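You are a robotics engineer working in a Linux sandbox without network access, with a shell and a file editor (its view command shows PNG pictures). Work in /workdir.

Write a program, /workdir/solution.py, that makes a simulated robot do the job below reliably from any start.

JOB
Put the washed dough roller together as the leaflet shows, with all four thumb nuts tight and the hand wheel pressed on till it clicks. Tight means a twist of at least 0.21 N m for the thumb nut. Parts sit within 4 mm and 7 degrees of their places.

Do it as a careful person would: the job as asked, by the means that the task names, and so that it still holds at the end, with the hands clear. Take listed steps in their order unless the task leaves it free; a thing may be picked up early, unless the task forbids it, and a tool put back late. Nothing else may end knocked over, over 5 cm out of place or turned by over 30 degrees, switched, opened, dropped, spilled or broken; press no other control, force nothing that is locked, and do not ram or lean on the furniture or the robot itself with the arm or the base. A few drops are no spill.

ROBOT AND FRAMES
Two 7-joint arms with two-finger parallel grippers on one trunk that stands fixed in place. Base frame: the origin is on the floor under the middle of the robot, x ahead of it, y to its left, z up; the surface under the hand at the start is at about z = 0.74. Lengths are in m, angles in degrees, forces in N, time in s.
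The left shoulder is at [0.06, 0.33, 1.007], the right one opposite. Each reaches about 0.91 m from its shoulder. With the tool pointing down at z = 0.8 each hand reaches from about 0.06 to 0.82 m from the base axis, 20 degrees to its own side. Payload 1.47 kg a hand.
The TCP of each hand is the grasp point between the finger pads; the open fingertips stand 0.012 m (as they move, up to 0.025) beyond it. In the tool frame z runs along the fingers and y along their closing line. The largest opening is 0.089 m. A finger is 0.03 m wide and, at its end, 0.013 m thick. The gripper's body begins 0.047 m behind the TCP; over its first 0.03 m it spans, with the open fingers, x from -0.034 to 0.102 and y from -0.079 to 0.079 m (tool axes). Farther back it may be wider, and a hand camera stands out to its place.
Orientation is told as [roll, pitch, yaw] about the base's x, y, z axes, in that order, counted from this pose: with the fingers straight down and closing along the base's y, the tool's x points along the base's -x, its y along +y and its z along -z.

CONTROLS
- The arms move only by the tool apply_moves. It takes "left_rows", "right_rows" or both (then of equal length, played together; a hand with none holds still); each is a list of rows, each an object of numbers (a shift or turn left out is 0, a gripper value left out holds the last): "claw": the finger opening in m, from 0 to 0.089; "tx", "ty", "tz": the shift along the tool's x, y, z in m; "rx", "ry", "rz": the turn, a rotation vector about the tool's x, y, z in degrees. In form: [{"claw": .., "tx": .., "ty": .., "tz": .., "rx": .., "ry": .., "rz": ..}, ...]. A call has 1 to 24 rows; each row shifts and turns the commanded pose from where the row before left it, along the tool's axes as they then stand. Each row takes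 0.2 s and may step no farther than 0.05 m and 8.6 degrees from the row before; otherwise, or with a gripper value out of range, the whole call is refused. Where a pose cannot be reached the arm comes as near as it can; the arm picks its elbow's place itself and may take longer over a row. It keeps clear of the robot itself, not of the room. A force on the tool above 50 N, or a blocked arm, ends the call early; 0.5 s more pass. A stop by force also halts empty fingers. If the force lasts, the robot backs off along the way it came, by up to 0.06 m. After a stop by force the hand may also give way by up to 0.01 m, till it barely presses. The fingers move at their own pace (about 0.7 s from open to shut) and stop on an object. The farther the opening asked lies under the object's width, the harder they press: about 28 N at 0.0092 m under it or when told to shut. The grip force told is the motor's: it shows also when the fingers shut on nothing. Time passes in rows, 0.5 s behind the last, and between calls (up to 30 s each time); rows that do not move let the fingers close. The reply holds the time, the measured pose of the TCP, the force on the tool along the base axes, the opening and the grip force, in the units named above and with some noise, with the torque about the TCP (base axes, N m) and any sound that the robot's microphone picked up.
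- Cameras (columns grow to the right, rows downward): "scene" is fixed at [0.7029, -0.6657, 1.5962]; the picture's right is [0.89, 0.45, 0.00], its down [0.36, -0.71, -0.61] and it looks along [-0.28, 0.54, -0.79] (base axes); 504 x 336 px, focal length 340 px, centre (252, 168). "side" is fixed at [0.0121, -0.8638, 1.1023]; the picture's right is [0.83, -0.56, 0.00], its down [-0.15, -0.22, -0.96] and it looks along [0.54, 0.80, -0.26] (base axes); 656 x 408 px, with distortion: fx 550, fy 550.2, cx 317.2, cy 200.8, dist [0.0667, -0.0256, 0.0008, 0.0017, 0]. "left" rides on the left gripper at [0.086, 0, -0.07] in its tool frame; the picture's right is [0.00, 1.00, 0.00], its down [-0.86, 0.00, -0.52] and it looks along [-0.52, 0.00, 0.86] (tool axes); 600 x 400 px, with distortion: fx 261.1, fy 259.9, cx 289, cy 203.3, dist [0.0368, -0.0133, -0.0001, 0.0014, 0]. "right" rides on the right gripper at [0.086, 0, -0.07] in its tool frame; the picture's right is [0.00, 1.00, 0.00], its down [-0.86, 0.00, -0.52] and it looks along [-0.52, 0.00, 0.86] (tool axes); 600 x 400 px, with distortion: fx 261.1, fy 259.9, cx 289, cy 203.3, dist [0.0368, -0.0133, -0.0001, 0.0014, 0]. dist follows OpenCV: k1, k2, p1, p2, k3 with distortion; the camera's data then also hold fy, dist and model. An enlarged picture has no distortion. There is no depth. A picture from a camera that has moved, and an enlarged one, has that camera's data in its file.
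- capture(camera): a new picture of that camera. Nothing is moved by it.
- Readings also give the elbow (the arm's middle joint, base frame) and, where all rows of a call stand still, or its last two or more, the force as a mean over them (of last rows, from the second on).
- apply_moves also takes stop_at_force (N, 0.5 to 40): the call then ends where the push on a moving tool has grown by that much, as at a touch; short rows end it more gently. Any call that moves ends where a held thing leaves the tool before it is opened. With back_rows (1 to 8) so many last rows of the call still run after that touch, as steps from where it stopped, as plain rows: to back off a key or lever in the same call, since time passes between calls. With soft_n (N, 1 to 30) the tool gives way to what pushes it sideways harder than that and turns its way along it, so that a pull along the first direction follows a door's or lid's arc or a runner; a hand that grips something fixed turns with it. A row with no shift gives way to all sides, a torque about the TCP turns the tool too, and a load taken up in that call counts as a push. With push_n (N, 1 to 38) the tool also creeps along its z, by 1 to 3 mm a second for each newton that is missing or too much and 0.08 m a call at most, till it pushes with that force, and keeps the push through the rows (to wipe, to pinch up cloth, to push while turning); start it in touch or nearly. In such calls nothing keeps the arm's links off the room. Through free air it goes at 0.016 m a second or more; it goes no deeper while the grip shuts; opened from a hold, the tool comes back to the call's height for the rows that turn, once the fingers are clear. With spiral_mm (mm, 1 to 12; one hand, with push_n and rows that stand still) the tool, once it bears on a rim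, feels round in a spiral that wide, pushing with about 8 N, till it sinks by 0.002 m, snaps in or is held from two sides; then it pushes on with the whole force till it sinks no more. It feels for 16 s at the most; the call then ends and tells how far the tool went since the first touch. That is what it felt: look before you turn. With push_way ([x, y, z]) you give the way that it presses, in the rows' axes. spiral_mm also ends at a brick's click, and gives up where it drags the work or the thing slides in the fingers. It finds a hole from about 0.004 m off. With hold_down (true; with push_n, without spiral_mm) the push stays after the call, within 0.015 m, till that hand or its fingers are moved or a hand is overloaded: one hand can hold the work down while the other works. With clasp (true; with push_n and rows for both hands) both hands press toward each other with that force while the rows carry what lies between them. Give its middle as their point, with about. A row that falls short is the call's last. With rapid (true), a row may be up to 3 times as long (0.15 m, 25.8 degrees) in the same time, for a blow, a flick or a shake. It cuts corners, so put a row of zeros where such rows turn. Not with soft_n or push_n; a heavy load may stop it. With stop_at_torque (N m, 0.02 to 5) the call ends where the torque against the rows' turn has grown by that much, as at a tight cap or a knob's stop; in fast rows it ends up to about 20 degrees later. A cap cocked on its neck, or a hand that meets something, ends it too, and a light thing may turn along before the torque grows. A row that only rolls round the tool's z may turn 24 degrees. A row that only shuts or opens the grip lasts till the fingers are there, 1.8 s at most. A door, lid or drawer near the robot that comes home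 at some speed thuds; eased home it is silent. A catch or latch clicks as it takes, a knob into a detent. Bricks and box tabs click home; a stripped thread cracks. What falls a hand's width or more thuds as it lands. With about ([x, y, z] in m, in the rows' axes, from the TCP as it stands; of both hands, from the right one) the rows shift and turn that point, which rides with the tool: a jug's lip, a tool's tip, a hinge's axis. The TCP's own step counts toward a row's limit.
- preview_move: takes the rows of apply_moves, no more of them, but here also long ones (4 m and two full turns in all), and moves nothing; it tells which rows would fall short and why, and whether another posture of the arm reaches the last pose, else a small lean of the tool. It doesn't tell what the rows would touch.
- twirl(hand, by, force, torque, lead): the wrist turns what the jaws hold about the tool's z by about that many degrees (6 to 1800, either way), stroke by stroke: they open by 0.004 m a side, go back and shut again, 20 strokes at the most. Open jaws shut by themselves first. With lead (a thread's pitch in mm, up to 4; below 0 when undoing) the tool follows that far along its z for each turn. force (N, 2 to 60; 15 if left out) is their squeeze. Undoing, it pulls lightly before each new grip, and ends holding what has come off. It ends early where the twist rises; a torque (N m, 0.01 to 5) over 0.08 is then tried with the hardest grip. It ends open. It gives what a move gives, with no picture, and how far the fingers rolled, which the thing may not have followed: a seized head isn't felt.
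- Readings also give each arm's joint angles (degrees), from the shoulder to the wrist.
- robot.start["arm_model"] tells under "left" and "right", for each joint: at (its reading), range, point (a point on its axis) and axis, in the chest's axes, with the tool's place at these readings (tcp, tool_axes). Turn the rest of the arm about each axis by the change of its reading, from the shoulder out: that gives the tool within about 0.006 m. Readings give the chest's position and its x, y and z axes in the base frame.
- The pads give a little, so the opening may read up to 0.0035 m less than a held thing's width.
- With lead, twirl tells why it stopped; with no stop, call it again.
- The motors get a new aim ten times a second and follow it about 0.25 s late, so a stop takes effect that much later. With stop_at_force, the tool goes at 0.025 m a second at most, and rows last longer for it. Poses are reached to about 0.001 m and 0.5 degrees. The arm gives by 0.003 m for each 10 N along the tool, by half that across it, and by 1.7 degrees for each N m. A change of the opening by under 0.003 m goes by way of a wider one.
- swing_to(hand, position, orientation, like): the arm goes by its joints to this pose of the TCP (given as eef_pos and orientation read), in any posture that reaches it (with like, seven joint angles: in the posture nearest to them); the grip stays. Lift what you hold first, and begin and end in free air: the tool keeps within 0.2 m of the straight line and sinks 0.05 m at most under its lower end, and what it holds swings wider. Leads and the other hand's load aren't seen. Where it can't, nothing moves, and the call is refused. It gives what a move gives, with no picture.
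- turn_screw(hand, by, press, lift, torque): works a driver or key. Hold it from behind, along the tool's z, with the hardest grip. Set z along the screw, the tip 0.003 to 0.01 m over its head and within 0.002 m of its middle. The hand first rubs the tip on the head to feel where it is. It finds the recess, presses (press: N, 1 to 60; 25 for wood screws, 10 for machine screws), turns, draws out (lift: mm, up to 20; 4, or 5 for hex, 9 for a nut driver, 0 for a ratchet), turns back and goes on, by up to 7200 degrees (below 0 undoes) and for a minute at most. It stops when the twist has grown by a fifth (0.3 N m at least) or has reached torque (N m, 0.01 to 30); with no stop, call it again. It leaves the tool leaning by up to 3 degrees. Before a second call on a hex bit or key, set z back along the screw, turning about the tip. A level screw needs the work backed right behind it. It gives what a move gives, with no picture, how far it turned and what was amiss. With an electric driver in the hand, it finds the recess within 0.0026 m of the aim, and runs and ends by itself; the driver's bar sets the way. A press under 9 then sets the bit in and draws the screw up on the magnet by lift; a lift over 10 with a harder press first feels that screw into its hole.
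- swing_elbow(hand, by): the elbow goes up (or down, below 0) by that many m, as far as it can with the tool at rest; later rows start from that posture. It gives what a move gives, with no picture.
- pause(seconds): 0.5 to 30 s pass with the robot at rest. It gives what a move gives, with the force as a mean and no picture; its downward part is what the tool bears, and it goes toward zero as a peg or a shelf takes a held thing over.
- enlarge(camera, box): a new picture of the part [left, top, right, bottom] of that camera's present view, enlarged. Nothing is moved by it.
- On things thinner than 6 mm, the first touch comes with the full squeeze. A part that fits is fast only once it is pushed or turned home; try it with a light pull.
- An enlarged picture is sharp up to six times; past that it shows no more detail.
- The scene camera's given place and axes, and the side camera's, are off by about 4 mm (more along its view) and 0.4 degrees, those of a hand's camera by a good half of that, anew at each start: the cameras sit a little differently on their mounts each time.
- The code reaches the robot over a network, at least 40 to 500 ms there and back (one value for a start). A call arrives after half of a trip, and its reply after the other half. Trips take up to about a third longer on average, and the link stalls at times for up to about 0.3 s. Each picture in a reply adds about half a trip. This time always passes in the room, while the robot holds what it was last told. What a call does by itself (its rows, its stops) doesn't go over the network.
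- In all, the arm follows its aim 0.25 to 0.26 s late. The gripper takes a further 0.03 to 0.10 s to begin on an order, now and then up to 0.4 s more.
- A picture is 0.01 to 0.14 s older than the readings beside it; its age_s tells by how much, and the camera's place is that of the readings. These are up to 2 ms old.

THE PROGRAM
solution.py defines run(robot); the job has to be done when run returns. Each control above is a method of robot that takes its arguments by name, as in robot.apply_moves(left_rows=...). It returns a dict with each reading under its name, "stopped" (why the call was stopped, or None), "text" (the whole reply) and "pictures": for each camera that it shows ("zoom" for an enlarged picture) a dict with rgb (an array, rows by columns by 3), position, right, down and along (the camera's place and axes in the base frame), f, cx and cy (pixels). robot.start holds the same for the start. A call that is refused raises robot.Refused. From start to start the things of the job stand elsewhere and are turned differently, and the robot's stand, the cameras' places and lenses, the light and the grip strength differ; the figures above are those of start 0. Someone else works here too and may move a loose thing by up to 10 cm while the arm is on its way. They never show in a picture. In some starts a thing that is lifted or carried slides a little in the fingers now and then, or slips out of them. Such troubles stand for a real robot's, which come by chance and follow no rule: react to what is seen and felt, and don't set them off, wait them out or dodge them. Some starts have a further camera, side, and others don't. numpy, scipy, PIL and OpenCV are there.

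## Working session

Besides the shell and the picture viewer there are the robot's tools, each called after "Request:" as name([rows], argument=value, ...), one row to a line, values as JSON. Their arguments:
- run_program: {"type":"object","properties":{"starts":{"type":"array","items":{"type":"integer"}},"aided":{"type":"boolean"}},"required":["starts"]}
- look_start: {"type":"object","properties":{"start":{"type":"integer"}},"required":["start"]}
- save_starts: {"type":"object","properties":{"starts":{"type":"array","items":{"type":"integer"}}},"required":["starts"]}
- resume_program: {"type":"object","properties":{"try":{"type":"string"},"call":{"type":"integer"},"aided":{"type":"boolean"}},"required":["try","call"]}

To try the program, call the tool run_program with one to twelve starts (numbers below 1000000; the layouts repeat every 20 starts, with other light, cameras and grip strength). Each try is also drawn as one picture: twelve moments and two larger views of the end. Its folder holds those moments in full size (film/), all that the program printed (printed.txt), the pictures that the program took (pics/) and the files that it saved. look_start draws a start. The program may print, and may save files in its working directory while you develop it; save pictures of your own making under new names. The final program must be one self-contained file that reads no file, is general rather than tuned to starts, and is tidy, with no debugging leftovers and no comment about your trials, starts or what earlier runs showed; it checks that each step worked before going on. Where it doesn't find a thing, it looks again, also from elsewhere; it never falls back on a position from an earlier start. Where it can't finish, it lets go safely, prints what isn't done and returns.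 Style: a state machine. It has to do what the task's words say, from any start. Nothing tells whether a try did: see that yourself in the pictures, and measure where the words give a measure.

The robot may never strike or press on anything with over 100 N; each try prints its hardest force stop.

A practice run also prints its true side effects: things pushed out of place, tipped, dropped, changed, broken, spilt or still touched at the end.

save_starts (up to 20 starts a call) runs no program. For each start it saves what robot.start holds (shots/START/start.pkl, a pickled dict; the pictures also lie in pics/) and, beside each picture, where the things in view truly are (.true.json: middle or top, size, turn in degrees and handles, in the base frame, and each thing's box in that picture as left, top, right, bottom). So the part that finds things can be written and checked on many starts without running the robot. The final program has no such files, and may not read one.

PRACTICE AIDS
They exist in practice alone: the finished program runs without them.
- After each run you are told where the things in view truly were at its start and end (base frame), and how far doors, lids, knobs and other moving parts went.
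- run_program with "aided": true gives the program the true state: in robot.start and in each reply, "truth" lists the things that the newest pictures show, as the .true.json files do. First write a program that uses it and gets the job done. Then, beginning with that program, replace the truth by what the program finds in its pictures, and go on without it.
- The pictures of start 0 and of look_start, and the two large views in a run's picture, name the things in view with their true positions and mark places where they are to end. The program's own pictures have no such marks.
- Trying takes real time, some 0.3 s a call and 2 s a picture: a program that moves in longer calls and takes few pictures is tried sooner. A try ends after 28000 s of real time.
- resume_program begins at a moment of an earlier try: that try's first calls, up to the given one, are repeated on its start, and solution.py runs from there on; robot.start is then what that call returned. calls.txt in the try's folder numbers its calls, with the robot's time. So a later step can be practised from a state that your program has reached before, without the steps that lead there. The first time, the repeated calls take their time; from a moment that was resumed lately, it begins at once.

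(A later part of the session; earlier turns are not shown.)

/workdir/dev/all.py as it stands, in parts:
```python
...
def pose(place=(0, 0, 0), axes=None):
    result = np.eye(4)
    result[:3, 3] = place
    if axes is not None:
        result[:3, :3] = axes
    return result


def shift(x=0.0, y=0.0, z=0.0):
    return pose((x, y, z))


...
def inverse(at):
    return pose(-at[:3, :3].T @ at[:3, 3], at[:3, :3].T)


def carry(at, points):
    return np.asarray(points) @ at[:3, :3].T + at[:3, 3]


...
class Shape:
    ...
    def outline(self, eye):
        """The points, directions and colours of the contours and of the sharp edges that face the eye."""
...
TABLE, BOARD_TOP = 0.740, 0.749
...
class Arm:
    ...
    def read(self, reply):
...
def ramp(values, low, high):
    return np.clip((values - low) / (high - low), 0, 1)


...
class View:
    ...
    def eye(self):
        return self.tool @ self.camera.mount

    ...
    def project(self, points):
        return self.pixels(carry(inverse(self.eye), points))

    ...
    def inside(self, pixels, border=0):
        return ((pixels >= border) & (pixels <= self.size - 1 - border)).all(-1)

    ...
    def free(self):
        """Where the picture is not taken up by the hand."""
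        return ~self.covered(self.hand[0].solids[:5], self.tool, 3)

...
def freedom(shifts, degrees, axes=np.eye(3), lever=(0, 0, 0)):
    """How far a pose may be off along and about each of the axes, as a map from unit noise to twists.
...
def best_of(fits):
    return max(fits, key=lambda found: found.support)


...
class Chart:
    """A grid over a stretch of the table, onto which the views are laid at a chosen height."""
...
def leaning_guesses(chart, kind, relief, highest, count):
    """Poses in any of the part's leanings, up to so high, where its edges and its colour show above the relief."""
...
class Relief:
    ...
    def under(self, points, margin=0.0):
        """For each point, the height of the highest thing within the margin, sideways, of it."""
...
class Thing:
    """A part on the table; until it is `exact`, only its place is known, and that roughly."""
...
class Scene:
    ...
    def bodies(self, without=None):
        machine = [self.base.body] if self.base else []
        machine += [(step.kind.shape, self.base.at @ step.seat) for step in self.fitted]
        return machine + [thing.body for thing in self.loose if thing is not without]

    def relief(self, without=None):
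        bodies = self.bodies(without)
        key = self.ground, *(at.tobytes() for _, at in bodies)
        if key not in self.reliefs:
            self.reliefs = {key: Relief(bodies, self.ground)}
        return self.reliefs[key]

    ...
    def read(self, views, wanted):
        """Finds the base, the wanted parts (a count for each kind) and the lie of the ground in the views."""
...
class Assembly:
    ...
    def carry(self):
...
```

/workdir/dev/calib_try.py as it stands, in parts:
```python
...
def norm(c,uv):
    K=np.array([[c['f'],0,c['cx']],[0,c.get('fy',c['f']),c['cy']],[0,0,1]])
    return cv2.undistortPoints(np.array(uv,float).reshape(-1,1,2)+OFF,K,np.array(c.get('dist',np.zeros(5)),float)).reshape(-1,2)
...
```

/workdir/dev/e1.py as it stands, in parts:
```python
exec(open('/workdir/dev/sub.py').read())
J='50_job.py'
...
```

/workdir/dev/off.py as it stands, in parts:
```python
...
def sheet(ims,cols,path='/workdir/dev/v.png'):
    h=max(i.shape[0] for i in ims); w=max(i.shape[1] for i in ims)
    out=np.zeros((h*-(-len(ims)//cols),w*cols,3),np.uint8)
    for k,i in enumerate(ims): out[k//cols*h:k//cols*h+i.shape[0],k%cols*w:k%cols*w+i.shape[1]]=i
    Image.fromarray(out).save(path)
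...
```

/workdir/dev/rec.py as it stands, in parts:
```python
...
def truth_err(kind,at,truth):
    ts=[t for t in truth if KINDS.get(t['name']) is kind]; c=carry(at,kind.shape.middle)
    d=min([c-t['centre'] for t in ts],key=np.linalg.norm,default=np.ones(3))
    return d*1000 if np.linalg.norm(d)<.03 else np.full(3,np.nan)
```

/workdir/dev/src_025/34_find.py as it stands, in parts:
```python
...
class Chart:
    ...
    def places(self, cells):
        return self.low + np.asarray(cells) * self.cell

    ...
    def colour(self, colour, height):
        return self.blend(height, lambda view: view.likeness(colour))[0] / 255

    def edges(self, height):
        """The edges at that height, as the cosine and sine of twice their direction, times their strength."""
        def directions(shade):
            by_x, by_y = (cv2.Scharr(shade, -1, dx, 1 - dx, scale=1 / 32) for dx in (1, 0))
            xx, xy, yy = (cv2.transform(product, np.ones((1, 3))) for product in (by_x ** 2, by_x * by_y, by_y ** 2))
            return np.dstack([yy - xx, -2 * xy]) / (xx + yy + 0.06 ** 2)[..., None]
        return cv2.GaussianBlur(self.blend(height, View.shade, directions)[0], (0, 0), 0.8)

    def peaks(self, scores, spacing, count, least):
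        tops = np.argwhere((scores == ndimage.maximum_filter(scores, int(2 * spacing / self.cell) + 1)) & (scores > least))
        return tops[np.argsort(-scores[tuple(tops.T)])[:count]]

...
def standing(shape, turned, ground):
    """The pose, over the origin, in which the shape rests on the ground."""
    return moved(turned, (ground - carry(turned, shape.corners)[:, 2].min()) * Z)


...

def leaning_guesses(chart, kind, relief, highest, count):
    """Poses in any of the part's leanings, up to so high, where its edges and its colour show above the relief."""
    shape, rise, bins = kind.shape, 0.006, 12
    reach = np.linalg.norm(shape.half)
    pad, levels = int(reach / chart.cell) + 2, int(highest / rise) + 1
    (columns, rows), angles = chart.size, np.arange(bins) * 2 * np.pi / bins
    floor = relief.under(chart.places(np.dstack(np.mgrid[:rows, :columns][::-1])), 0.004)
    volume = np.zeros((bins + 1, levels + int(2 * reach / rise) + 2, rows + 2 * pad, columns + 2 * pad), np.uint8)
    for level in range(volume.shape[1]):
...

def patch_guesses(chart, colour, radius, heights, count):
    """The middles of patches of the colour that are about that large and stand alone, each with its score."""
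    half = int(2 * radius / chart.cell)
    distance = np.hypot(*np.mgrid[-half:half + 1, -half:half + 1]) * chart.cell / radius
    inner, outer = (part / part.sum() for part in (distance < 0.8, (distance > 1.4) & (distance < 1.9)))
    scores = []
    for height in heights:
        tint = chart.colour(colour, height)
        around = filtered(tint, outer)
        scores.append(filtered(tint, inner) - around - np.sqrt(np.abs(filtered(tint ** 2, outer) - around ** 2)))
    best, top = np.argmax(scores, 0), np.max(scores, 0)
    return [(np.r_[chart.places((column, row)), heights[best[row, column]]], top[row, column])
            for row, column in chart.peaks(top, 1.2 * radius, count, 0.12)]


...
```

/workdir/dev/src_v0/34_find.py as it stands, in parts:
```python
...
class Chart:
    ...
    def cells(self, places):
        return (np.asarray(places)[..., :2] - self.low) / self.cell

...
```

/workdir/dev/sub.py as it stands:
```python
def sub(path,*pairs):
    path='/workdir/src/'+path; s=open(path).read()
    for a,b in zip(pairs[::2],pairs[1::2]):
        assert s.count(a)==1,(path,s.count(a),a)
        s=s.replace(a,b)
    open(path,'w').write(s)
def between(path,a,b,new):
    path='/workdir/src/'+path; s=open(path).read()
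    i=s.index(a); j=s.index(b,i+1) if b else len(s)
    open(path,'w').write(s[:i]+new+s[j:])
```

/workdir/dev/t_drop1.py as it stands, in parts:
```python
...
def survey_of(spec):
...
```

View /workdir/dev/v.png

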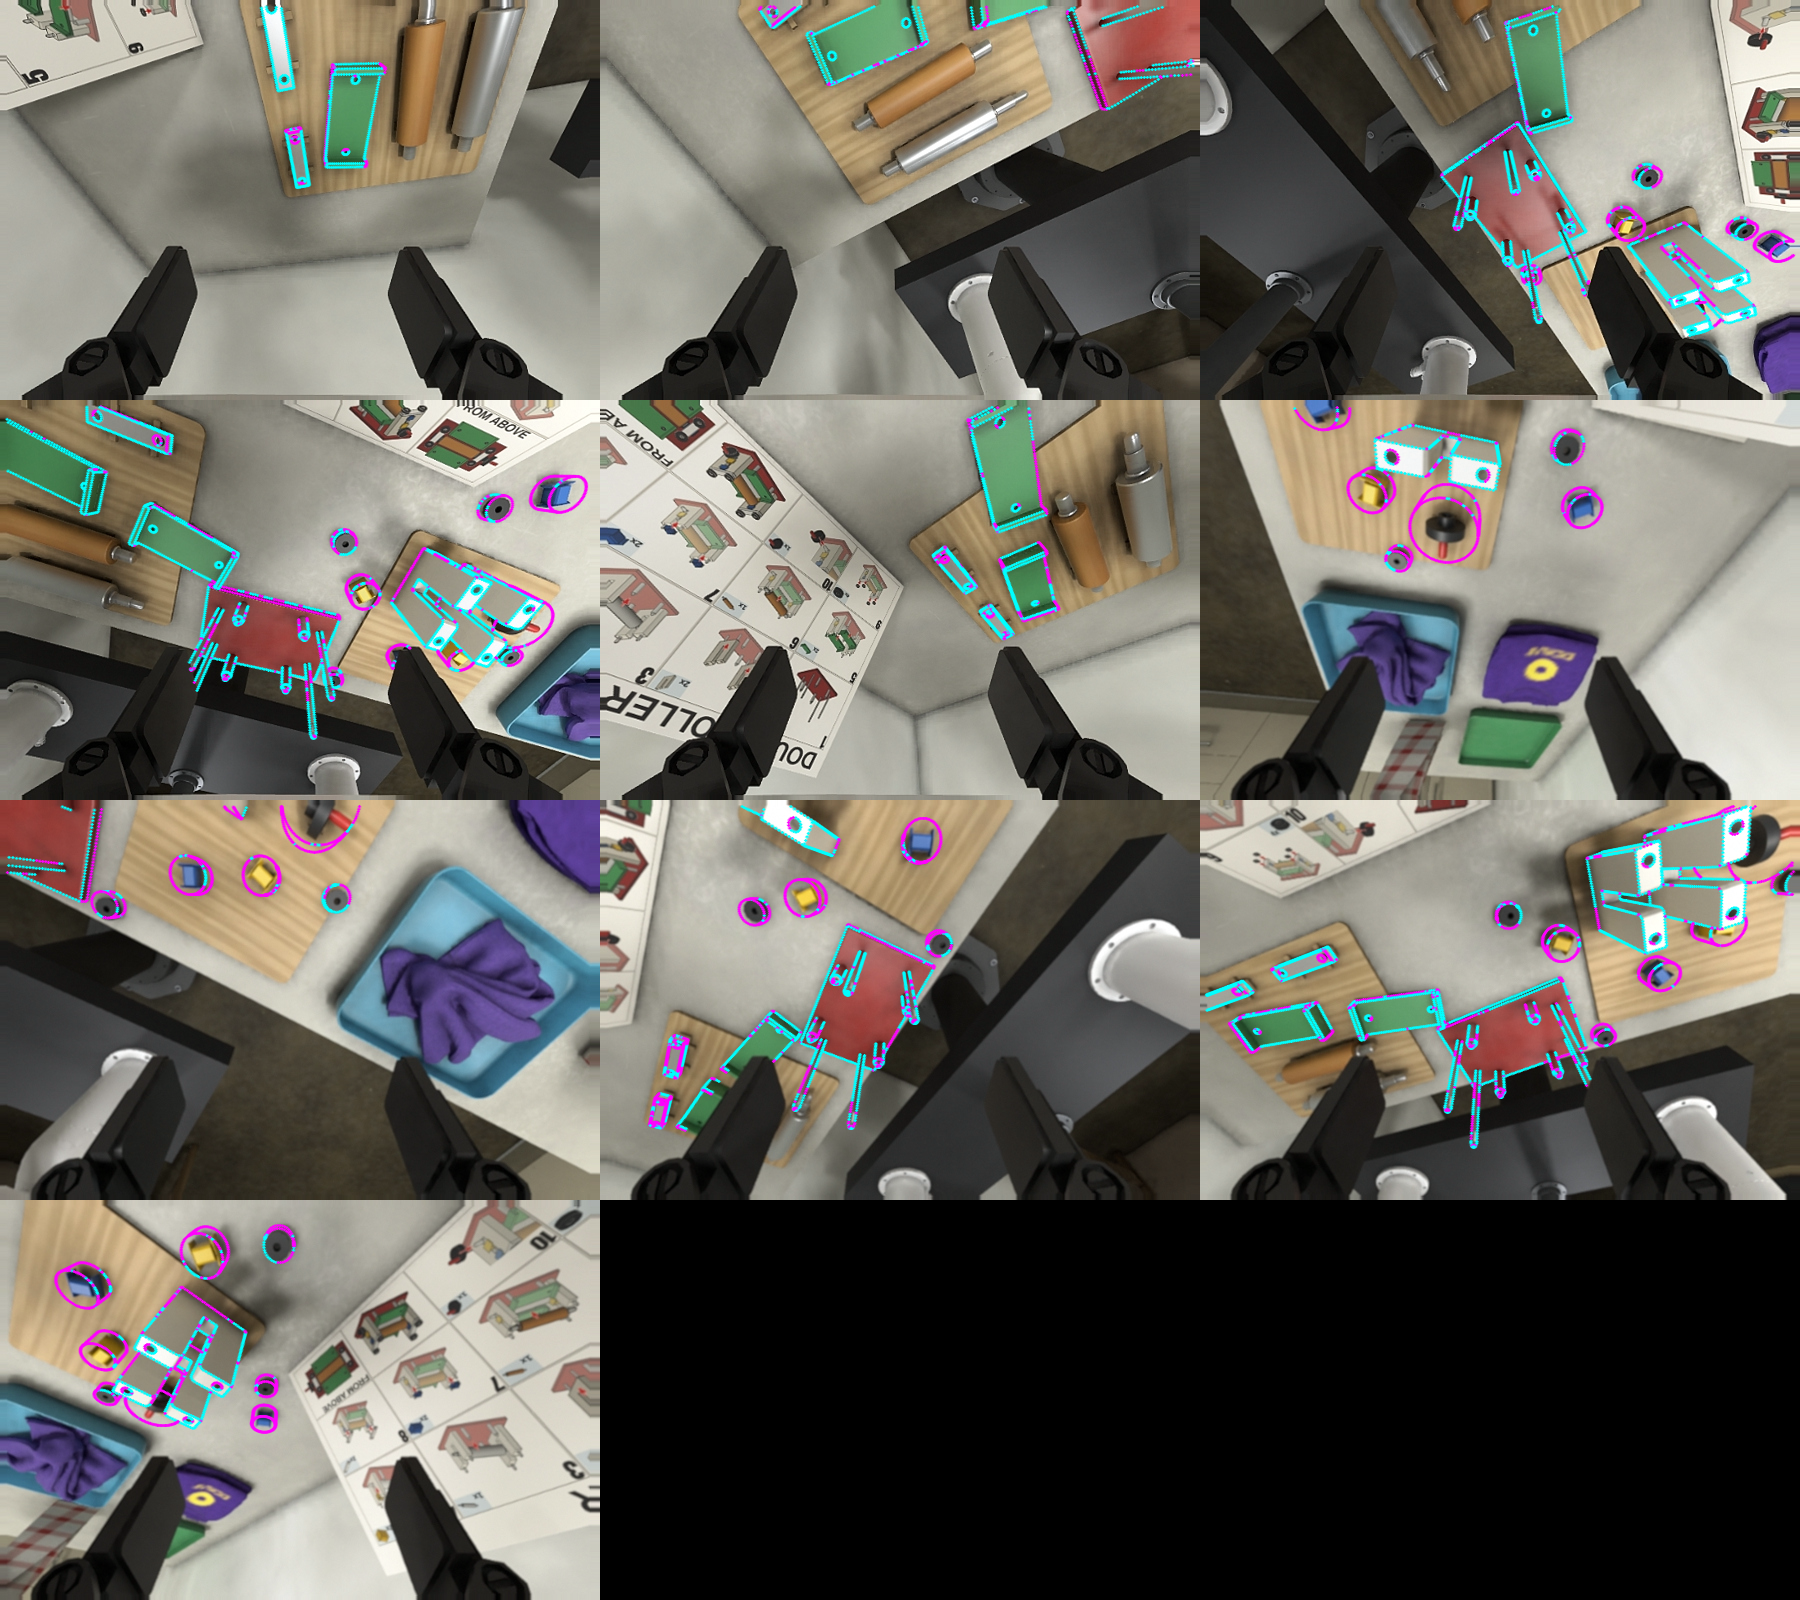

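```bash
cd /workdir; cat > dev/t_drop2.py <<'E'
__name__='x'; exec(open('/workdir/dev/t_drop1.py').read())
_f=fit; cur=[None]
def fit(shape,start,views,bl,loose,wide=True):
    f=_f(shape,start,views,bl,loose,wide)
    k=[k for k in KINDS.values() if k.shape is shape][0]
    if sys._getframe(1).f_code.co_name in('find_large','take_on') and k.name.startswith(tuple(sys.argv[2:])):
        print('   ',k.name,'guess',(carry(start,shape.middle)*1000).round(),'->',(carry(f.at,shape.middle)*1000).round(),'up',f.at[2,:3],'sup %.2f'%f.support,f.count,'err',truth_err(k,f.at,truth).round(0))
    return f
s,views,wanted,truth,was=survey_of(sys.argv[1]); s.read(views,wanted)
E
python dev/t_drop2.py 60:1 steel wooden; python dev/t_drop2.py 64:2 top
```

```text
    steel roller guess [379. 250. 766.] -> [379. 250. 764.] up [ 0.02 -0.    1.  ] sup 0.33 1233 err [-2. -0. -5.]
    steel roller guess [ 485. -516.  766.] -> [ 483. -517.  763.] up [-0.01  0.    1.  ] sup 0.14 907 err [nan nan nan]
    steel roller guess [ 624. -635.  766.] -> [ 619. -640.  776.] up [ 0.02 -0.    1.  ] sup 0.15 622 err [nan nan nan]
    steel roller guess [575. 570. 766.] -> [570. 568. 778.] up [-0.04 -0.    1.  ] sup 0.11 611 err [nan nan nan]
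    steel roller guess [384. 247. 781.] -> [385. 250. 773.] up [-0.01 -0.    1.  ] sup 0.26 1137 err [4. 0. 4.]
    steel roller guess [ 621. -635.  781.] -> [ 619. -642.  776.] up [ 0.03 -0.    1.  ] sup 0.16 618 err [nan nan nan]
    steel roller guess [ 491. -513.  781.] -> [ 489. -520.  781.] up [ 0.01 -0.    1.  ] sup 0.19 927 err [nan nan nan]
    steel roller guess [578. 558. 781.] -> [571. 553. 785.] up [-0.04  0.    1.  ] sup 0.11 613 err [nan nan nan]
    wooden roller guess [456. 261. 766.] -> [455. 261. 765.] up [0.02 0.   1.  ] sup 0.33 952 err [-1.  1. -4.]
    wooden roller guess [460. 261. 781.] -> [455. 261. 766.] up [0.02 0.   1.  ] sup 0.32 952 err [-1.  1. -3.]
    top bar guess [556. 395. 756.] -> [555. 394. 761.] up [ 0.07 -0.    1.  ] sup 0.55 1105 err [ 0. -0. -0.]
    top bar guess [ 462. -490.  756.] -> [ 467. -497.  752.] up [ 0.11 -0.    0.99] sup 0.25 752 err [nan nan nan]
    top bar guess [738. 641. 756.] -> [742. 644. 747.] up [-0.04 -0.    1.  ] sup 0.22 663 err [nan nan nan]
    top bar guess [270. 401. 756.] -> [261. 410. 736.] up [-0.03 -0.    1.  ] sup 0.29 894 err [nan nan nan]
    top bar guess [ 273. -631.  756.] -> [ 268. -630.  747.] up [-0.19 -0.02  0.98] sup 0.34 663 err [nan nan nan]
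```

```bash
cd /workdir; cat > dev/t_lean2.py <<'E'
__name__='x'; exec(open('/workdir/dev/t_drop1.py').read())
CASES=[('60:3','top bar',(.43,.09)),('60:5','steel roller',(.40,-.01)),('60:5','wooden roller',(.36,.04)),('62:5','side frame',(.53,-.09)),('64:2','top bar',(.44,.13)),('64:4','wooden roller',(.42,.13)),
 ('77:2','top bar',(.49,.21)),('77:4','steel roller',(.46,.09)),('78:3','steel roller',(.37,.32)),('77:5','side frame',(.61,-.14))]
ims=[]
for spec,kn,p in CASES:
    s,views,wanted,truth,was=survey_of(spec)
    t=min([t for t in truth if t['name']==kn],key=lambda t:np.linalg.norm(np.array(t['centre'][:2])-p)); c=np.array(t['centre'])
    vs=sorted([v for v in views if v.inside(v.project(c[None]),40)[0] and v.free[tuple(v.project(c[None])[0].astype(int)[::-1])]],key=lambda v:np.linalg.norm(v.eye[:3,3]-c))
    print(spec,kn,c,len(vs),'views of',len(views))
    for v in vs[:2]:
        u=v.project(c[None])[0]; k=1.6; M=np.array([[k,0,180-k*u[0]],[0,k,180-k*u[1]]]); ims.append(cv2.warpAffine(v.rgb,M,(360,360),flags=cv2.INTER_CUBIC))
sheet(ims,4)
E
python dev/t_lean2.py
```

```text
60:3 top bar [0.43 0.09 0.76] 5 views of 10
60:5 steel roller [ 0.4  -0.01  0.8 ] 13 views of 20
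60:5 wooden roller [0.36 0.04 0.77] 12 views of 20
62:5 side frame [ 0.53 -0.09  0.81] 8 views of 18
64:2 top bar [0.44 0.13 0.74] 5 views of 10
64:4 wooden roller [0.42 0.13 0.77] 4 views of 10
77:2 top bar [0.49 0.21 0.74] 6 views of 10
77:4 steel roller [0.46 0.09 0.77] 4 views of 10
78:3 steel roller [0.37 0.32 0.77] 5 views of 9
77:5 side frame [ 0.61 -0.14  0.81] 10 views of 20
```

View /workdir/dev/v.png

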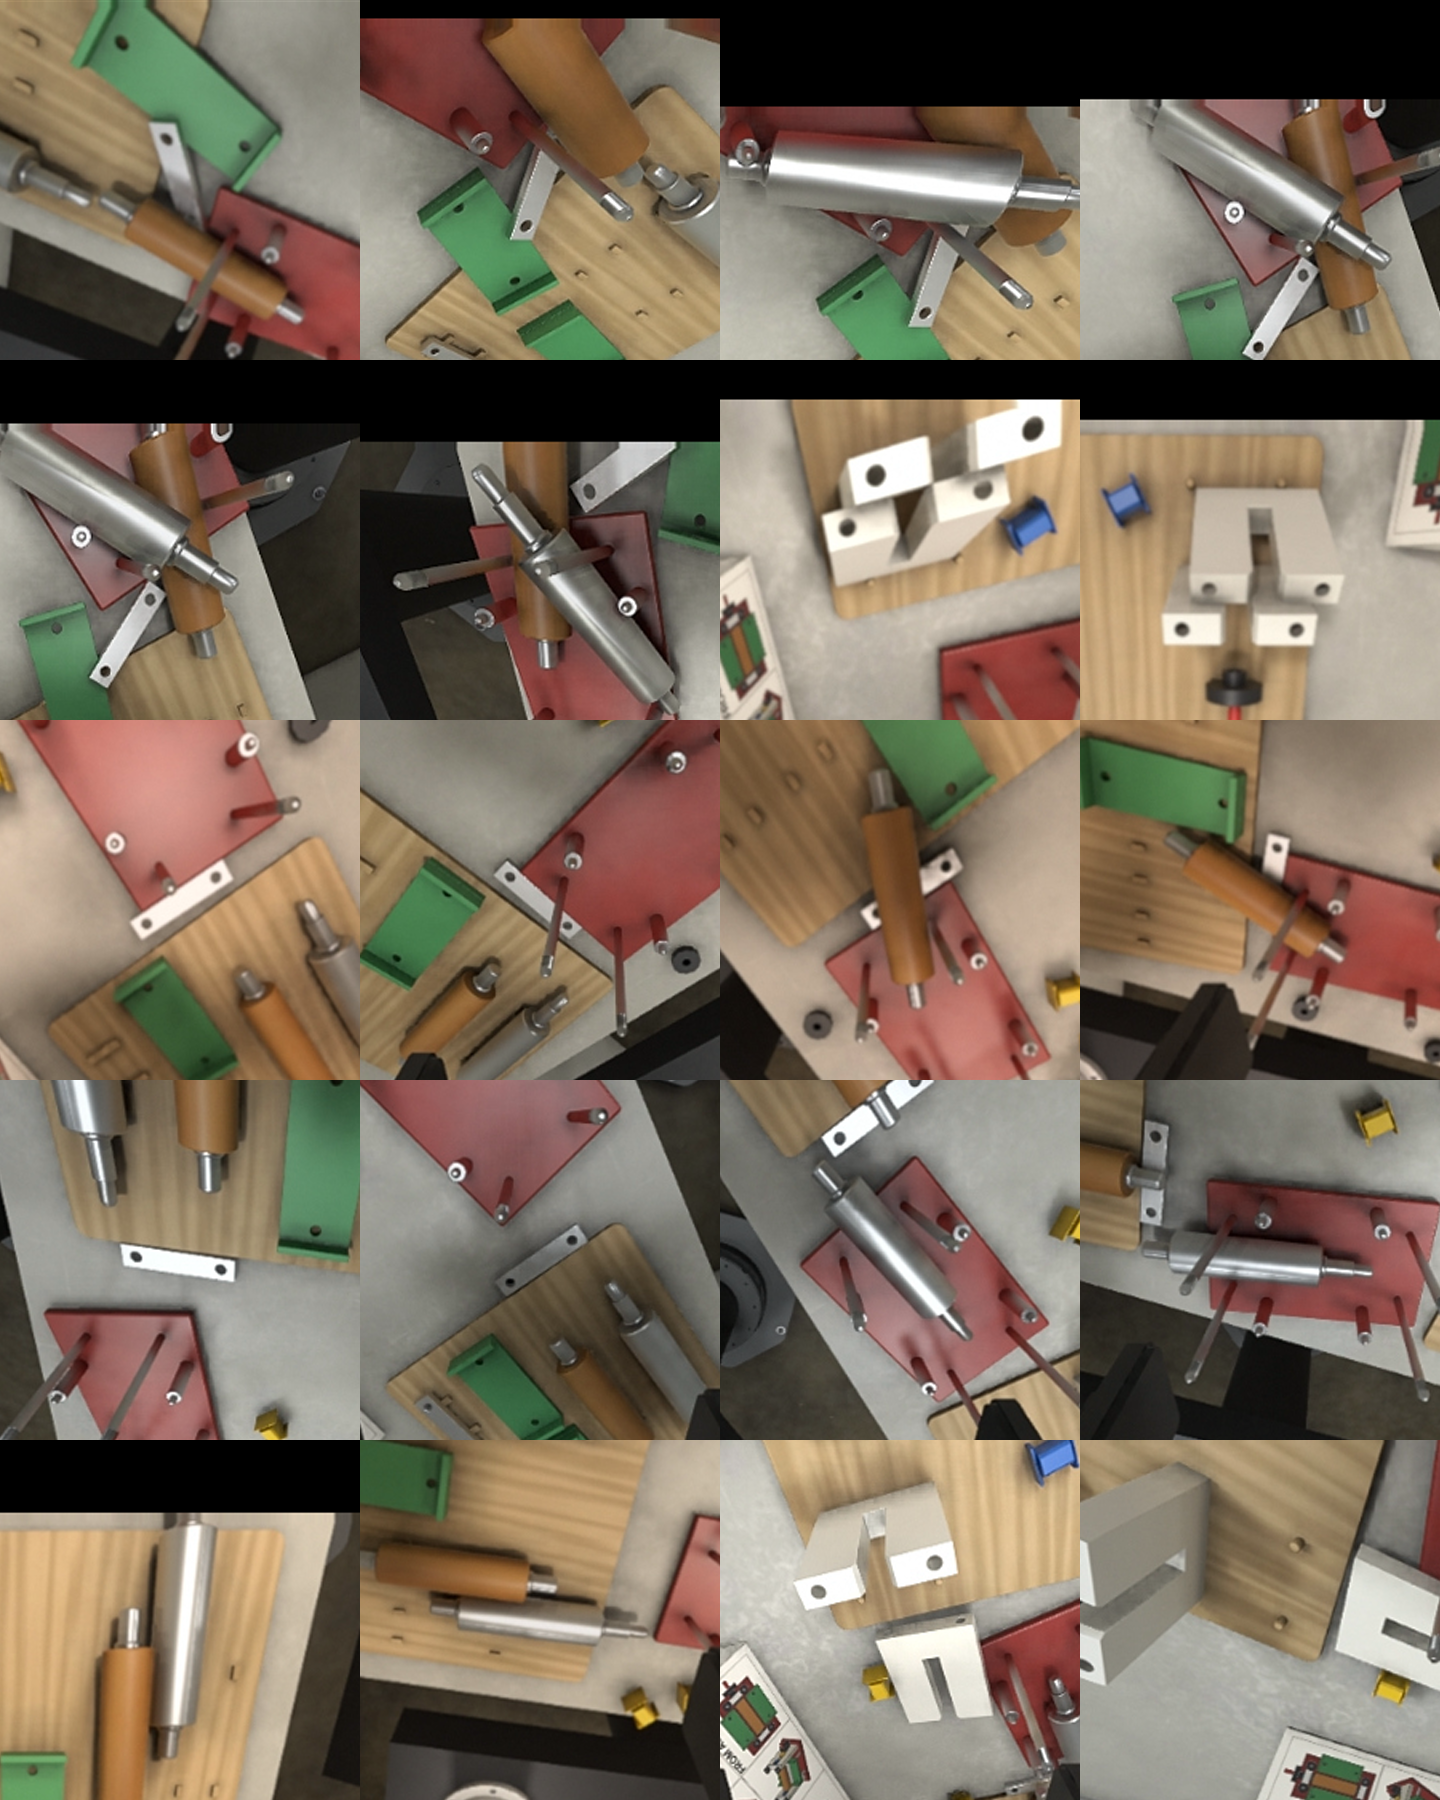

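```bash
cd /workdir; cat > dev/t_lean3.py <<'E'
__name__='x'; exec(open('/workdir/dev/t_drop1.py').read())
CASES=[('60:3','top bar',(.43,.09)),('60:5','steel roller',(.40,-.01)),('60:5','wooden roller',(.36,.04)),('62:5','side frame',(.53,-.09)),('64:2','top bar',(.44,.13)),('64:4','wooden roller',(.42,.13)),
 ('77:2','top bar',(.49,.21)),('77:4','steel roller',(.46,.09)),('78:3','steel roller',(.37,.32)),('77:5','side frame',(.55,-.05))]
for spec,kn,p in CASES:
    if sys.argv[1:] and spec not in sys.argv[1:]: continue
    s,views,wanted,truth,was=survey_of(spec); kind=KINDS[kn]
    t=min([t for t in truth if t['name']==kn],key=lambda t:np.linalg.norm(np.array(t['centre'][:2])-p)); c=np.array(t['centre'])
    s.loose=[Thing(KINDS[n],a,x) for n,a,x in was if KINDS[n].patch or np.abs(truth_err(KINDS[n],a,truth)).max()<8 and np.linalg.norm(carry(a,KINDS[n].shape.middle)-c)>.01]
    mid=c[:2]+(.03,-.04); t0=time.time()
    chart=Chart(views,mid-.16,mid+.16,.004); gs=leaning_guesses(chart,kind,s.relief(),.15,24); t1=time.time()
    fits=[fit(kind.shape,g,views,s.bodies(),freedom(.005,6,lever=-g[:3,:3]@kind.shape.middle)) for g in gs]
    print(spec,kn,c.round(3),len(views),'views',len(kind.leanings),'leanings %.0f %.0f s'%(t1-t0,time.time()-t1))
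    order=np.argsort([-f.support for f in fits])
    for i in order[:4]: f=fits[i]; print('   rank',i,'sup %.2f'%f.support,f.count,(carry(f.at,kind.shape.middle)*1000).round(),'up',f.at[2,:3],'err',truth_err(kind,f.at,truth).round(0))
E
python dev/t_lean3.py
```

```text
60:3 top bar [0.43 0.09 0.76] 10 views 1020 leanings 2 1 s
   rank 10 sup 0.31 1228 [314.  96. 741.] up [-0.61  0.02  0.79] err [nan nan nan]
   rank 8 sup 0.29 1345 [312. 157. 739.] up [-0.58 -0.03  0.81] err [nan nan nan]
   rank 7 sup 0.27 1432 [312. 160. 739.] up [-0.58 -0.08  0.81] err [nan nan nan]
   rank 9 sup 0.27 1355 [311. 144. 737.] up [-0.53  0.01  0.85] err [nan nan nan]
60:5 steel roller [ 0.4  -0.01  0.8 ] 20 views 582 leanings 4 3 s
   rank 3 sup 0.35 2585 [409. -23. 791.] up [0.28 0.14 0.95] err [  6. -11.  -4.]
   rank 0 sup 0.22 2773 [411. -32. 777.] up [-0.11 -0.46 -0.88] err [  8. -20. -18.]
   rank 1 sup 0.21 2808 [399. -11. 782.] up [-0.09 -0.12 -0.99] err [ -4.   1. -13.]
   rank 4 sup 0.19 2695 [408. -15. 771.] up [-0.08  0.34 -0.94] err [  5.  -3. -24.]
60:5 wooden roller [0.36 0.04 0.77] 20 views 291 leanings 3 3 s
   rank 3 sup 0.35 2205 [362.  36. 772.] up [0.   0.17 0.99] err [-1. -1. -2.]
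   rank 11 sup 0.29 2105 [361.  37. 771.] up [-0.01 -0.03  1.  ] err [-2. -0. -3.]
   rank 7 sup 0.24 2176 [363.  30. 776.] up [0.02 0.1  0.99] err [-0. -7.  2.]
   rank 2 sup 0.21 2271 [365.  48. 774.] up [-0.  0.  1.] err [ 2. 11.  0.]
62:5 side frame [ 0.53 -0.09  0.81] 18 views 2040 leanings 5 1 s
   rank 19 sup 0.61 1750 [527. -85. 806.] up [ 0.54 -0.    0.84] err [ 0. -0. -0.]
   rank 6 sup 0.28 1522 [ 510. -131.  809.] up [-0.17 -0.   -0.99] err [ 0. -6. -2.]
   rank 18 sup 0.16 902 [680. -49. 920.] up [ 0.02 -0.2  -0.98] err [nan nan nan]
   rank 16 sup 0.15 975 [676.  -1. 922.] up [ 0.02 -0.17 -0.99] err [nan nan nan]
64:2 top bar [0.44 0.13 0.74] 10 views 1020 leanings 2 1 s
   rank 21 sup 0.36 952 [323.  -1. 828.] up [-0.78  0.03 -0.62] err [nan nan nan]
   rank 12 sup 0.36 1239 [433. 132. 762.] up [-0.8  -0.02  0.6 ] err [-3.  6. 17.]
   rank 17 sup 0.35 1163 [402. 136. 742.] up [-0.88 -0.   -0.48] err [nan nan nan]
   rank 3 sup 0.33 1258 [415. 131. 762.] up [-0.8  -0.02  0.6 ] err [-21.   5.  17.]
64:4 wooden roller [0.42 0.13 0.77] 10 views 291 leanings 2 1 s
   rank 2 sup 0.50 947 [425. 127. 771.] up [-0.05  0.02  1.  ] err [-0. -0. -2.]
   rank 1 sup 0.50 948 [425. 127. 771.] up [-0.05  0.04  1.  ] err [-0. -0. -2.]
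   rank 0 sup 0.26 962 [434. 154. 770.] up [-0.06 -0.04  1.  ] err [ 9. 27. -3.]
   rank 3 sup 0.24 941 [416. 102. 773.] up [-0.06 -0.03  1.  ] err [ -9. -25.   0.]
77:2 top bar [0.49 0.21 0.74] 10 views 1020 leanings 2 1 s
   rank 7 sup 0.36 982 [396.  61. 823.] up [-0.88 -0.01 -0.48] err [nan nan nan]
   rank 22 sup 0.36 1232 [588. 221. 743.] up [-0.82 -0.   -0.57] err [nan nan nan]
   rank 15 sup 0.28 896 [423. 147. 747.] up [-0.94 -0.01 -0.33] err [nan nan nan]
   rank 6 sup 0.28 972 [456. 157. 748.] up [-0.91  0.01 -0.42] err [nan nan nan]
77:4 steel roller [0.46 0.09 0.77] 10 views 582 leanings 2 1 s
   rank 0 sup 0.45 993 [450. 112. 773.] up [ 0.   -0.18  0.98] err [-5. 20. -1.]
   rank 2 sup 0.32 943 [456.  94. 778.] up [-0.12 -0.09 -0.99] err [1. 2. 4.]
   rank 1 sup 0.31 983 [454.  96. 773.] up [-0.02 -0.05  1.  ] err [-1.  4. -1.]
   rank 11 sup 0.20 825 [443.  74. 819.] up [-0.62  0.06  0.78] err [nan nan nan]
78:3 steel roller [0.37 0.32 0.77] 9 views 582 leanings 2 1 s
   rank 5 sup 0.36 1020 [374. 321. 774.] up [-0.12  0.07 -0.99] err [2. 1. 5.]
   rank 6 sup 0.36 964 [373. 320. 768.] up [ 0.02 -0.05  1.  ] err [ 1.  0. -1.]
   rank 11 sup 0.35 1023 [373. 302. 768.] up [ 0.02  0.03 -1.  ] err [  1. -18.  -1.]
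   rank 8 sup 0.31 997 [373. 312. 769.] up [0.07 0.02 1.  ] err [ 1. -8. -0.]
77:5 side frame [ 0.59 -0.03  0.76] 20 views 2040 leanings 5 2 s
   rank 0 sup 0.73 2384 [594. -34. 758.] up [-0.99  0.17 -0.  ] err [-0. -0. -0.]
   rank 5 sup 0.44 2494 [592.  -6. 757.] up [-0.99 -0.17 -0.01] err [-2. 28. -1.]
   rank 7 sup 0.20 1453 [732.  -6. 794.] up [-0.52 -0.85 -0.04] err [nan nan nan]
   rank 8 sup 0.19 1477 [722.  22. 815.] up [-0.64 -0.77 -0.05] err [nan nan nan]
```

```bash
cd /workdir; cat > /tmp/e.py <<'E'
exec(open('/workdir/dev/sub.py').read())
between('34_find.py','def leaning_guesses','def patch_guesses','''def leaning_guesses(chart, kind, relief, count):
    """Poses in any of the part's leanings, and at any height, where its edges and its colour show above the relief."""
    shape, rise, levels, bins = kind.shape, 0.006, 26, 12
    reach = np.linalg.norm(shape.half)
    pad, (columns, rows), angles = int(reach / chart.cell) + 2, chart.size, np.arange(bins) * 2 * np.pi / bins
    floor = relief.under(chart.places(np.dstack(np.mgrid[:rows, :columns][::-1])), 0.003)
    volume = np.zeros((bins + 1, levels + int(2 * reach / rise) + 2, rows + 2 * pad, columns + 2 * pad), np.uint8)
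    for level in range(volume.shape[1]):
        height = TABLE + level * rise
        met = cv2.dilate(np.float32(chart.edges(height) @ (np.cos(angles), np.sin(angles))), np.ones((2, 2)))
        layer = np.dstack([ramp(met, 0, 0.5), chart.colour(shape.solids[0].colour, height)])
        volume[:, level, pad:-pad, pad:-pad] = 100 * layer.transpose(2, 0, 1) * (floor < height)
    inner = np.vstack([(solid.middle + solid.corners[::1 + len(solid.corners) // 5]) / 2
                       for solid in shape.solids if solid.colour == shape.solids[0].colour])

    def mean(points, channels):
        total = np.zeros((levels, rows, columns), np.uint16)
        for (x, y, z), channel in zip(((points - TABLE * Z) / (chart.cell, chart.cell, rise)).round().astype(int), channels):
            total += volume[channel, z:z + levels, pad + y:pad + y + rows, pad + x:pad + x + columns]
        return total * np.float32(0.01 / max(len(points), 1))

    top, best, starts = np.zeros((rows, columns)), np.zeros((rows, columns, 2), int), []
    for turned in kind.leanings:
        at = standing(shape, turned @ pose(-shape.middle), TABLE)
        points, tangents, _ = shape.outline(carry(inverse(at), (0, 0, TABLE + 1)))
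        points, tangents = carry(at, points), tangents @ at[:3, :3].T
        level = (np.abs(tangents[:, 2]) < 0.75) & (points[:, 2] > TABLE + 0.004)
        directions = (np.arctan2(tangents[:, 1], tangents[:, 0]) * bins / np.pi).round().astype(int) % bins
        lengthwise = np.cos(angles[directions] - angles[np.bincount(directions[level], minlength=1).argmax()]) > 0
        scores = mean(carry(at, inner), [bins] * len(inner)) * level.sum() ** 0.2
        for group in (np.flatnonzero(level & lengthwise), np.flatnonzero(level & ~lengthwise)):
            scores *= mean(points[group[::1 + len(group) // 28]], directions[group[::1 + len(group) // 28]])
        better = scores.max(0) > top
        top[better], best[better, 0], best[better, 1] = scores[:, better].max(0), len(starts), scores[:, better].argmax(0)
        starts.append(at)
    return [shift(*chart.places((column, row)), best[row, column, 1] * rise) @ starts[best[row, column, 0]]
            for row, column in chart.peaks(top, 0.006, count, 0.02)]


''')
E
cat dev/sub.py; python /tmp/e.py; sed -i 's/s.relief(),.15,24/s.relief(),24/' dev/t_lean3.py; python dev/t_lean3.py
```

```text
def sub(path,*pairs):
    path='/workdir/src/'+path; s=open(path).read()
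    for a,b in zip(pairs[::2],pairs[1::2]):
        assert s.count(a)==1,(path,s.count(a),a)
        s=s.replace(a,b)
    open(path,'w').write(s)
def between(path,a,b,new):
    path='/workdir/src/'+path; s=open(path).read()
    i=s.index(a); j=s.index(b,i+1) if b else len(s)
    open(path,'w').write(s[:i]+new+s[j:])
60:3 top bar [0.43 0.09 0.76] 10 views 1020 leanings 3 1 s
   rank 11 sup 0.36 1126 [434.  88. 760.] up [-0.55 -0.11  0.83] err [4. 2. 4.]
   rank 10 sup 0.29 1070 [308.  93. 732.] up [-0.46  0.03  0.89] err [nan nan nan]
   rank 12 sup 0.27 1414 [312. 126. 739.] up [-0.57  0.01  0.82] err [nan nan nan]
   rank 20 sup 0.26 789 [351. 173. 853.] up [-0.71  0.69  0.12] err [nan nan nan]
60:5 steel roller [ 0.4  -0.01  0.8 ] 20 views 582 leanings 4 3 s
   rank 23 sup 0.27 2528 [416. -29. 796.] up [-0.43  0.18 -0.89] err [ 13. -17.   1.]
   rank 3 sup 0.20 2688 [428.  -6. 768.] up [-0.04 -0.07  1.  ] err [nan nan nan]
   rank 4 sup 0.14 2809 [ 442. -103.  784.] up [-0.3   0.11 -0.95] err [nan nan nan]
   rank 2 sup 0.13 2734 [440. -25. 765.] up [-0.08 -0.04 -1.  ] err [nan nan nan]
60:5 wooden roller [0.36 0.04 0.77] 20 views 291 leanings 3 3 s
   rank 0 sup 0.35 2184 [362.  36. 772.] up [-0.    0.16  0.99] err [-1. -1. -2.]
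   rank 7 sup 0.34 2157 [362.  36. 772.] up [0.01 0.06 1.  ] err [-1. -1. -2.]
   rank 10 sup 0.15 2128 [360.   8. 776.] up [-0.08 -0.04 -1.  ] err [ -3. -29.   2.]
   rank 15 sup 0.13 2166 [380.  58. 807.] up [-0.69 -0.06  0.72] err [nan nan nan]
62:5 side frame [ 0.53 -0.09  0.81] 18 views 2040 leanings 6 1 s
   rank 4 sup 0.44 1888 [527. -85. 806.] up [0.6  0.01 0.8 ] err [-0. -0. -0.]
   rank 16 sup 0.35 1783 [ 527. -102.  828.] up [-0.6 -0.  -0.8] err [17.  8. 18.]
   rank 8 sup 0.32 1898 [527. -79. 810.] up [0.67 0.04 0.74] err [-0.  6.  4.]
   rank 0 sup 0.30 1543 [ 510. -129.  810.] up [-0.21 -0.   -0.98] err [ 0. -4. -1.]
64:2 top bar [0.44 0.13 0.74] 10 views 1020 leanings 2 1 s
   rank 1 sup 0.38 1045 [437. 126. 750.] up [-0.39 -0.01 -0.92] err [1. 0. 5.]
   rank 19 sup 0.32 670 [406.   7. 919.] up [ 0.11  0.73 -0.67] err [nan nan nan]
   rank 3 sup 0.20 1050 [353.  42. 869.] up [-0.94  0.32  0.1 ] err [nan nan nan]
   rank 7 sup 0.19 1030 [376.  31. 888.] up [-0.98  0.12  0.16] err [nan nan nan]
64:4 wooden roller [0.42 0.13 0.77] 10 views 291 leanings 2 1 s
   rank 0 sup 0.50 948 [425. 127. 771.] up [-0.05  0.01  1.  ] err [-0. -0. -2.]
   rank 1 sup 0.24 920 [416. 102. 774.] up [ 0.03 -0.   -1.  ] err [ -9. -25.   1.]
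   rank 12 sup 0.14 784 [456. 106. 837.] up [-0.55  0.05  0.83] err [nan nan nan]
   rank 7 sup 0.11 980 [476. 161. 752.] up [ 0.01 -0.07  1.  ] err [nan nan nan]
77:2 top bar [0.49 0.21 0.74] 10 views 1020 leanings 3 1 s
   rank 0 sup 0.60 1156 [492. 207. 745.] up [-0.04  0.    1.  ] err [ 0. -1. -0.]
   rank 23 sup 0.25 1054 [462. 159. 748.] up [-0.89  0.01 -0.46] err [nan nan nan]
   rank 16 sup 0.23 1271 [522. 126. 749.] up [-0.96  0.06  0.26] err [nan nan nan]
   rank 17 sup 0.12 911 [651. 161. 914.] up [-0.3   0.95 -0.1 ] err [nan nan nan]
77:4 steel roller [0.46 0.09 0.77] 10 views 582 leanings 3 1 s
   rank 22 sup 0.22 1028 [531.  44. 821.] up [-0.01 -0.18  0.98] err [nan nan nan]
   rank 9 sup 0.19 899 [470.  97. 770.] up [-0.04 -0.07 -1.  ] err [15.  5. -4.]
   rank 7 sup 0.18 998 [532. -80. 752.] up [-0.01  0.08 -1.  ] err [nan nan nan]
   rank 16 sup 0.15 587 [504. 122. 981.] up [0.8  0.04 0.6 ] err [nan nan nan]
78:3 steel roller [0.37 0.32 0.77] 9 views 582 leanings 3 1 s
   rank 16 sup 0.16 346 [337. 364. 975.] up [0.7  0.03 0.71] err [nan nan nan]
   rank 11 sup 0.15 812 [407. 324. 828.] up [ 0.58 -0.05 -0.82] err [nan nan nan]
   rank 20 sup 0.14 468 [308. 363. 941.] up [ 0.66 -0.04  0.75] err [nan nan nan]
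   rank 19 sup 0.14 423 [315. 367. 950.] up [0.69 0.01 0.73] err [nan nan nan]
77:5 side frame [ 0.59 -0.03  0.76] 20 views 2040 leanings 6 1 s
   rank 0 sup 0.73 2359 [594. -34. 758.] up [-0.99  0.17 -0.  ] err [-0. -0. -0.]
   rank 19 sup 0.15 823 [ 735. -159.  944.] up [-0.59  0.1  -0.8 ] err [nan nan nan]
   rank 5 sup 0.11 1002 [ 736. -103.  904.] up [-0.25 -0.96 -0.16] err [nan nan nan]
   rank 6 sup 0.11 945 [ 731. -111.  920.] up [-0.12 -0.98 -0.15] err [nan nan nan]
```

```bash
cd /workdir; cat > /tmp/e.py <<'E'
exec(open('/workdir/dev/sub.py').read())
sub('34_find.py','''        scores = mean(carry(at, inner), [bins] * len(inner)) * level.sum() ** 0.2
        for group in (np.flatnonzero(level & lengthwise), np.flatnonzero(level & ~lengthwise)):
            scores *= mean(points[group[::1 + len(group) // 28]], directions[group[::1 + len(group) // 28]])
''','''        sides, ends = (mean(points[group], directions[group]) for group in (level & lengthwise, level & ~lengthwise))
        scores = sides * (sides if kind.rolls else ends) * mean(carry(at, inner), np.full(len(inner), bins)) * level.sum() ** 0.2
''','''        total = np.zeros((levels, rows, columns), np.uint16)
        for (x, y, z), channel in zip(((points - TABLE * Z) / (chart.cell, chart.cell, rise)).round().astype(int), channels):
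            total += volume[channel, z:z + levels, pad + y:pad + y + rows, pad + x:pad + x + columns]
        return total * np.float32(0.01 / max(len(points), 1))
''','''        cells = np.c_[(points - TABLE * Z) / (chart.cell, chart.cell, rise), channels][::1 + len(points) // 30]
        total = np.zeros((levels, rows, columns), np.uint16)
        for x, y, z, channel in cells.round().astype(int):
            total += volume[channel, z:z + levels, pad + y:pad + y + rows, pad + x:pad + x + columns]
        return total * np.float32(0.01 / max(len(cells), 1))
''')
E
python /tmp/e.py; python - <<'E'
s=open('/workdir/dev/t_lean3.py').read()
s=s.replace("    print(spec,kn,c.round","    fits=[best_of([f,fit(kind.shape,f.at,views,s.bodies(),freedom(.005,6,lever=-f.at[:3,:3]@kind.shape.middle))]) for f in fits]\n    print(spec,kn,c.round")
open('/workdir/dev/t_lean3.py','w').write(s)
E
python dev/t_lean3.py
```

```text
60:3 top bar [0.43 0.09 0.76] 10 views 1020 leanings 3 2 s
   rank 12 sup 0.41 1052 [429.  86. 757.] up [-0.54 -0.18  0.82] err [-1.  0.  1.]
   rank 4 sup 0.31 1281 [443. -16. 758.] up [-0.99  0.04  0.13] err [nan nan nan]
   rank 10 sup 0.29 1070 [308.  93. 732.] up [-0.46  0.03  0.89] err [nan nan nan]
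   rank 11 sup 0.26 1368 [308. 121. 732.] up [-0.46 -0.    0.89] err [nan nan nan]
60:5 steel roller [ 0.4  -0.01  0.8 ] 20 views 582 leanings 4 5 s
   rank 3 sup 0.54 2634 [403. -12. 794.] up [ 0.28 -0.16  0.95] err [ 0. -0. -1.]
   rank 0 sup 0.53 2637 [403. -12. 794.] up [ 0.28 -0.02  0.96] err [ 0. -0. -1.]
   rank 2 sup 0.53 2633 [403. -12. 794.] up [0.28 0.09 0.96] err [ 0. -0. -1.]
   rank 6 sup 0.53 2637 [403. -12. 794.] up [0.28 0.02 0.96] err [ 0. -0. -1.]
60:5 wooden roller [0.36 0.04 0.77] 20 views 291 leanings 3 5 s
   rank 2 sup 0.21 2278 [367.  34. 786.] up [-0.2  -0.24  0.95] err [ 4. -3. 12.]
   rank 0 sup 0.17 2282 [368.  45. 779.] up [ 0.11  0.37 -0.92] err [5. 8. 5.]
   rank 5 sup 0.16 2153 [360.  11. 777.] up [ 0.04 -0.07  1.  ] err [ -3. -26.   3.]
   rank 10 sup 0.14 2215 [371. 116. 765.] up [-0.28  0.37  0.89] err [nan nan nan]
62:5 side frame [ 0.53 -0.09  0.81] 18 views 2040 leanings 6 3 s
   rank 3 sup 0.61 1750 [527. -85. 806.] up [ 0.54 -0.    0.84] err [ 0. -0. -0.]
   rank 5 sup 0.61 1750 [527. -85. 806.] up [ 0.54 -0.    0.84] err [ 0. -0. -0.]
   rank 1 sup 0.37 1719 [527. -88. 804.] up [-0.48 -0.   -0.88] err [ 0. -3. -2.]
   rank 11 sup 0.35 1783 [ 527. -102.  828.] up [-0.6 -0.  -0.8] err [17.  8. 18.]
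64:2 top bar [0.44 0.13 0.74] 10 views 1020 leanings 3 2 s
   rank 1 sup 0.60 977 [436. 126. 744.] up [ 0.  0. -1.] err [ 0.  0. -1.]
   rank 19 sup 0.32 668 [410.  10. 923.] up [ 0.02  0.74 -0.67] err [nan nan nan]
   rank 4 sup 0.22 974 [345.  45. 860.] up [-0.97  0.25 -0.03] err [nan nan nan]
   rank 3 sup 0.20 863 [473. 103. 733.] up [-0.91 -0.2  -0.36] err [nan nan nan]
64:4 wooden roller [0.42 0.13 0.77] 10 views 291 leanings 2 2 s
   rank 1 sup 0.50 950 [425. 127. 771.] up [ 0.05  0.02 -1.  ] err [-0. -0. -2.]
   rank 2 sup 0.50 948 [425. 127. 771.] up [-0.05 -0.16  0.99] err [-0. -0. -2.]
   rank 3 sup 0.50 949 [425. 127. 771.] up [-0.05 -0.04  1.  ] err [-0. -0. -2.]
   rank 0 sup 0.29 952 [430. 143. 770.] up [-0.05 -0.02  1.  ] err [ 5. 16. -3.]
77:2 top bar [0.49 0.21 0.74] 10 views 1020 leanings 3 1 s
   rank 0 sup 0.62 1156 [492. 208. 745.] up [ 0.04 -0.    1.  ] err [ 0. -0. -0.]
   rank 23 sup 0.26 1031 [456. 157. 748.] up [-0.88  0.01 -0.48] err [nan nan nan]
   rank 16 sup 0.23 1271 [522. 126. 749.] up [-0.96  0.06  0.26] err [nan nan nan]
   rank 17 sup 0.14 899 [653. 161. 918.] up [-0.33  0.94 -0.07] err [nan nan nan]
77:4 steel roller [0.46 0.09 0.77] 10 views 582 leanings 3 2 s
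   rank 2 sup 0.28 940 [455.  90. 769.] up [0.12 0.4  0.91] err [ 0. -2. -5.]
   rank 11 sup 0.21 1018 [377.  38. 764.] up [0.02 0.35 0.94] err [nan nan nan]
   rank 16 sup 0.19 994 [532. -83. 746.] up [ 0.06  0.06 -1.  ] err [nan nan nan]
   rank 20 sup 0.19 551 [423.   2. 972.] up [ 0.69 -0.13 -0.72] err [nan nan nan]
78:3 steel roller [0.37 0.32 0.77] 9 views 582 leanings 3 3 s
   rank 0 sup 0.34 976 [373. 320. 769.] up [0.04 0.11 0.99] err [1. 0. 0.]
   rank 23 sup 0.26 932 [370. 281. 761.] up [-0.19 -0.01 -0.98] err [nan nan nan]
   rank 20 sup 0.22 1084 [373. 293. 767.] up [-0.04 -0.07  1.  ] err [  1. -27.  -2.]
   rank 5 sup 0.21 852 [394. 335. 810.] up [-0.46 -0.07  0.89] err [nan nan nan]
77:5 side frame [ 0.59 -0.03  0.76] 20 views 2040 leanings 7 4 s
   rank 0 sup 0.73 2384 [594. -34. 758.] up [-0.99  0.17 -0.  ] err [-0. -0. -0.]
   rank 23 sup 0.35 2338 [538. -37. 767.] up [-0.99  0.15 -0.  ] err [nan nan nan]
   rank 18 sup 0.28 2460 [555. -36. 764.] up [-0.99 -0.17  0.  ] err [nan nan nan]
   rank 22 sup 0.21 2206 [555. -35. 758.] up [-1.   -0.04  0.02] err [nan nan nan]
```

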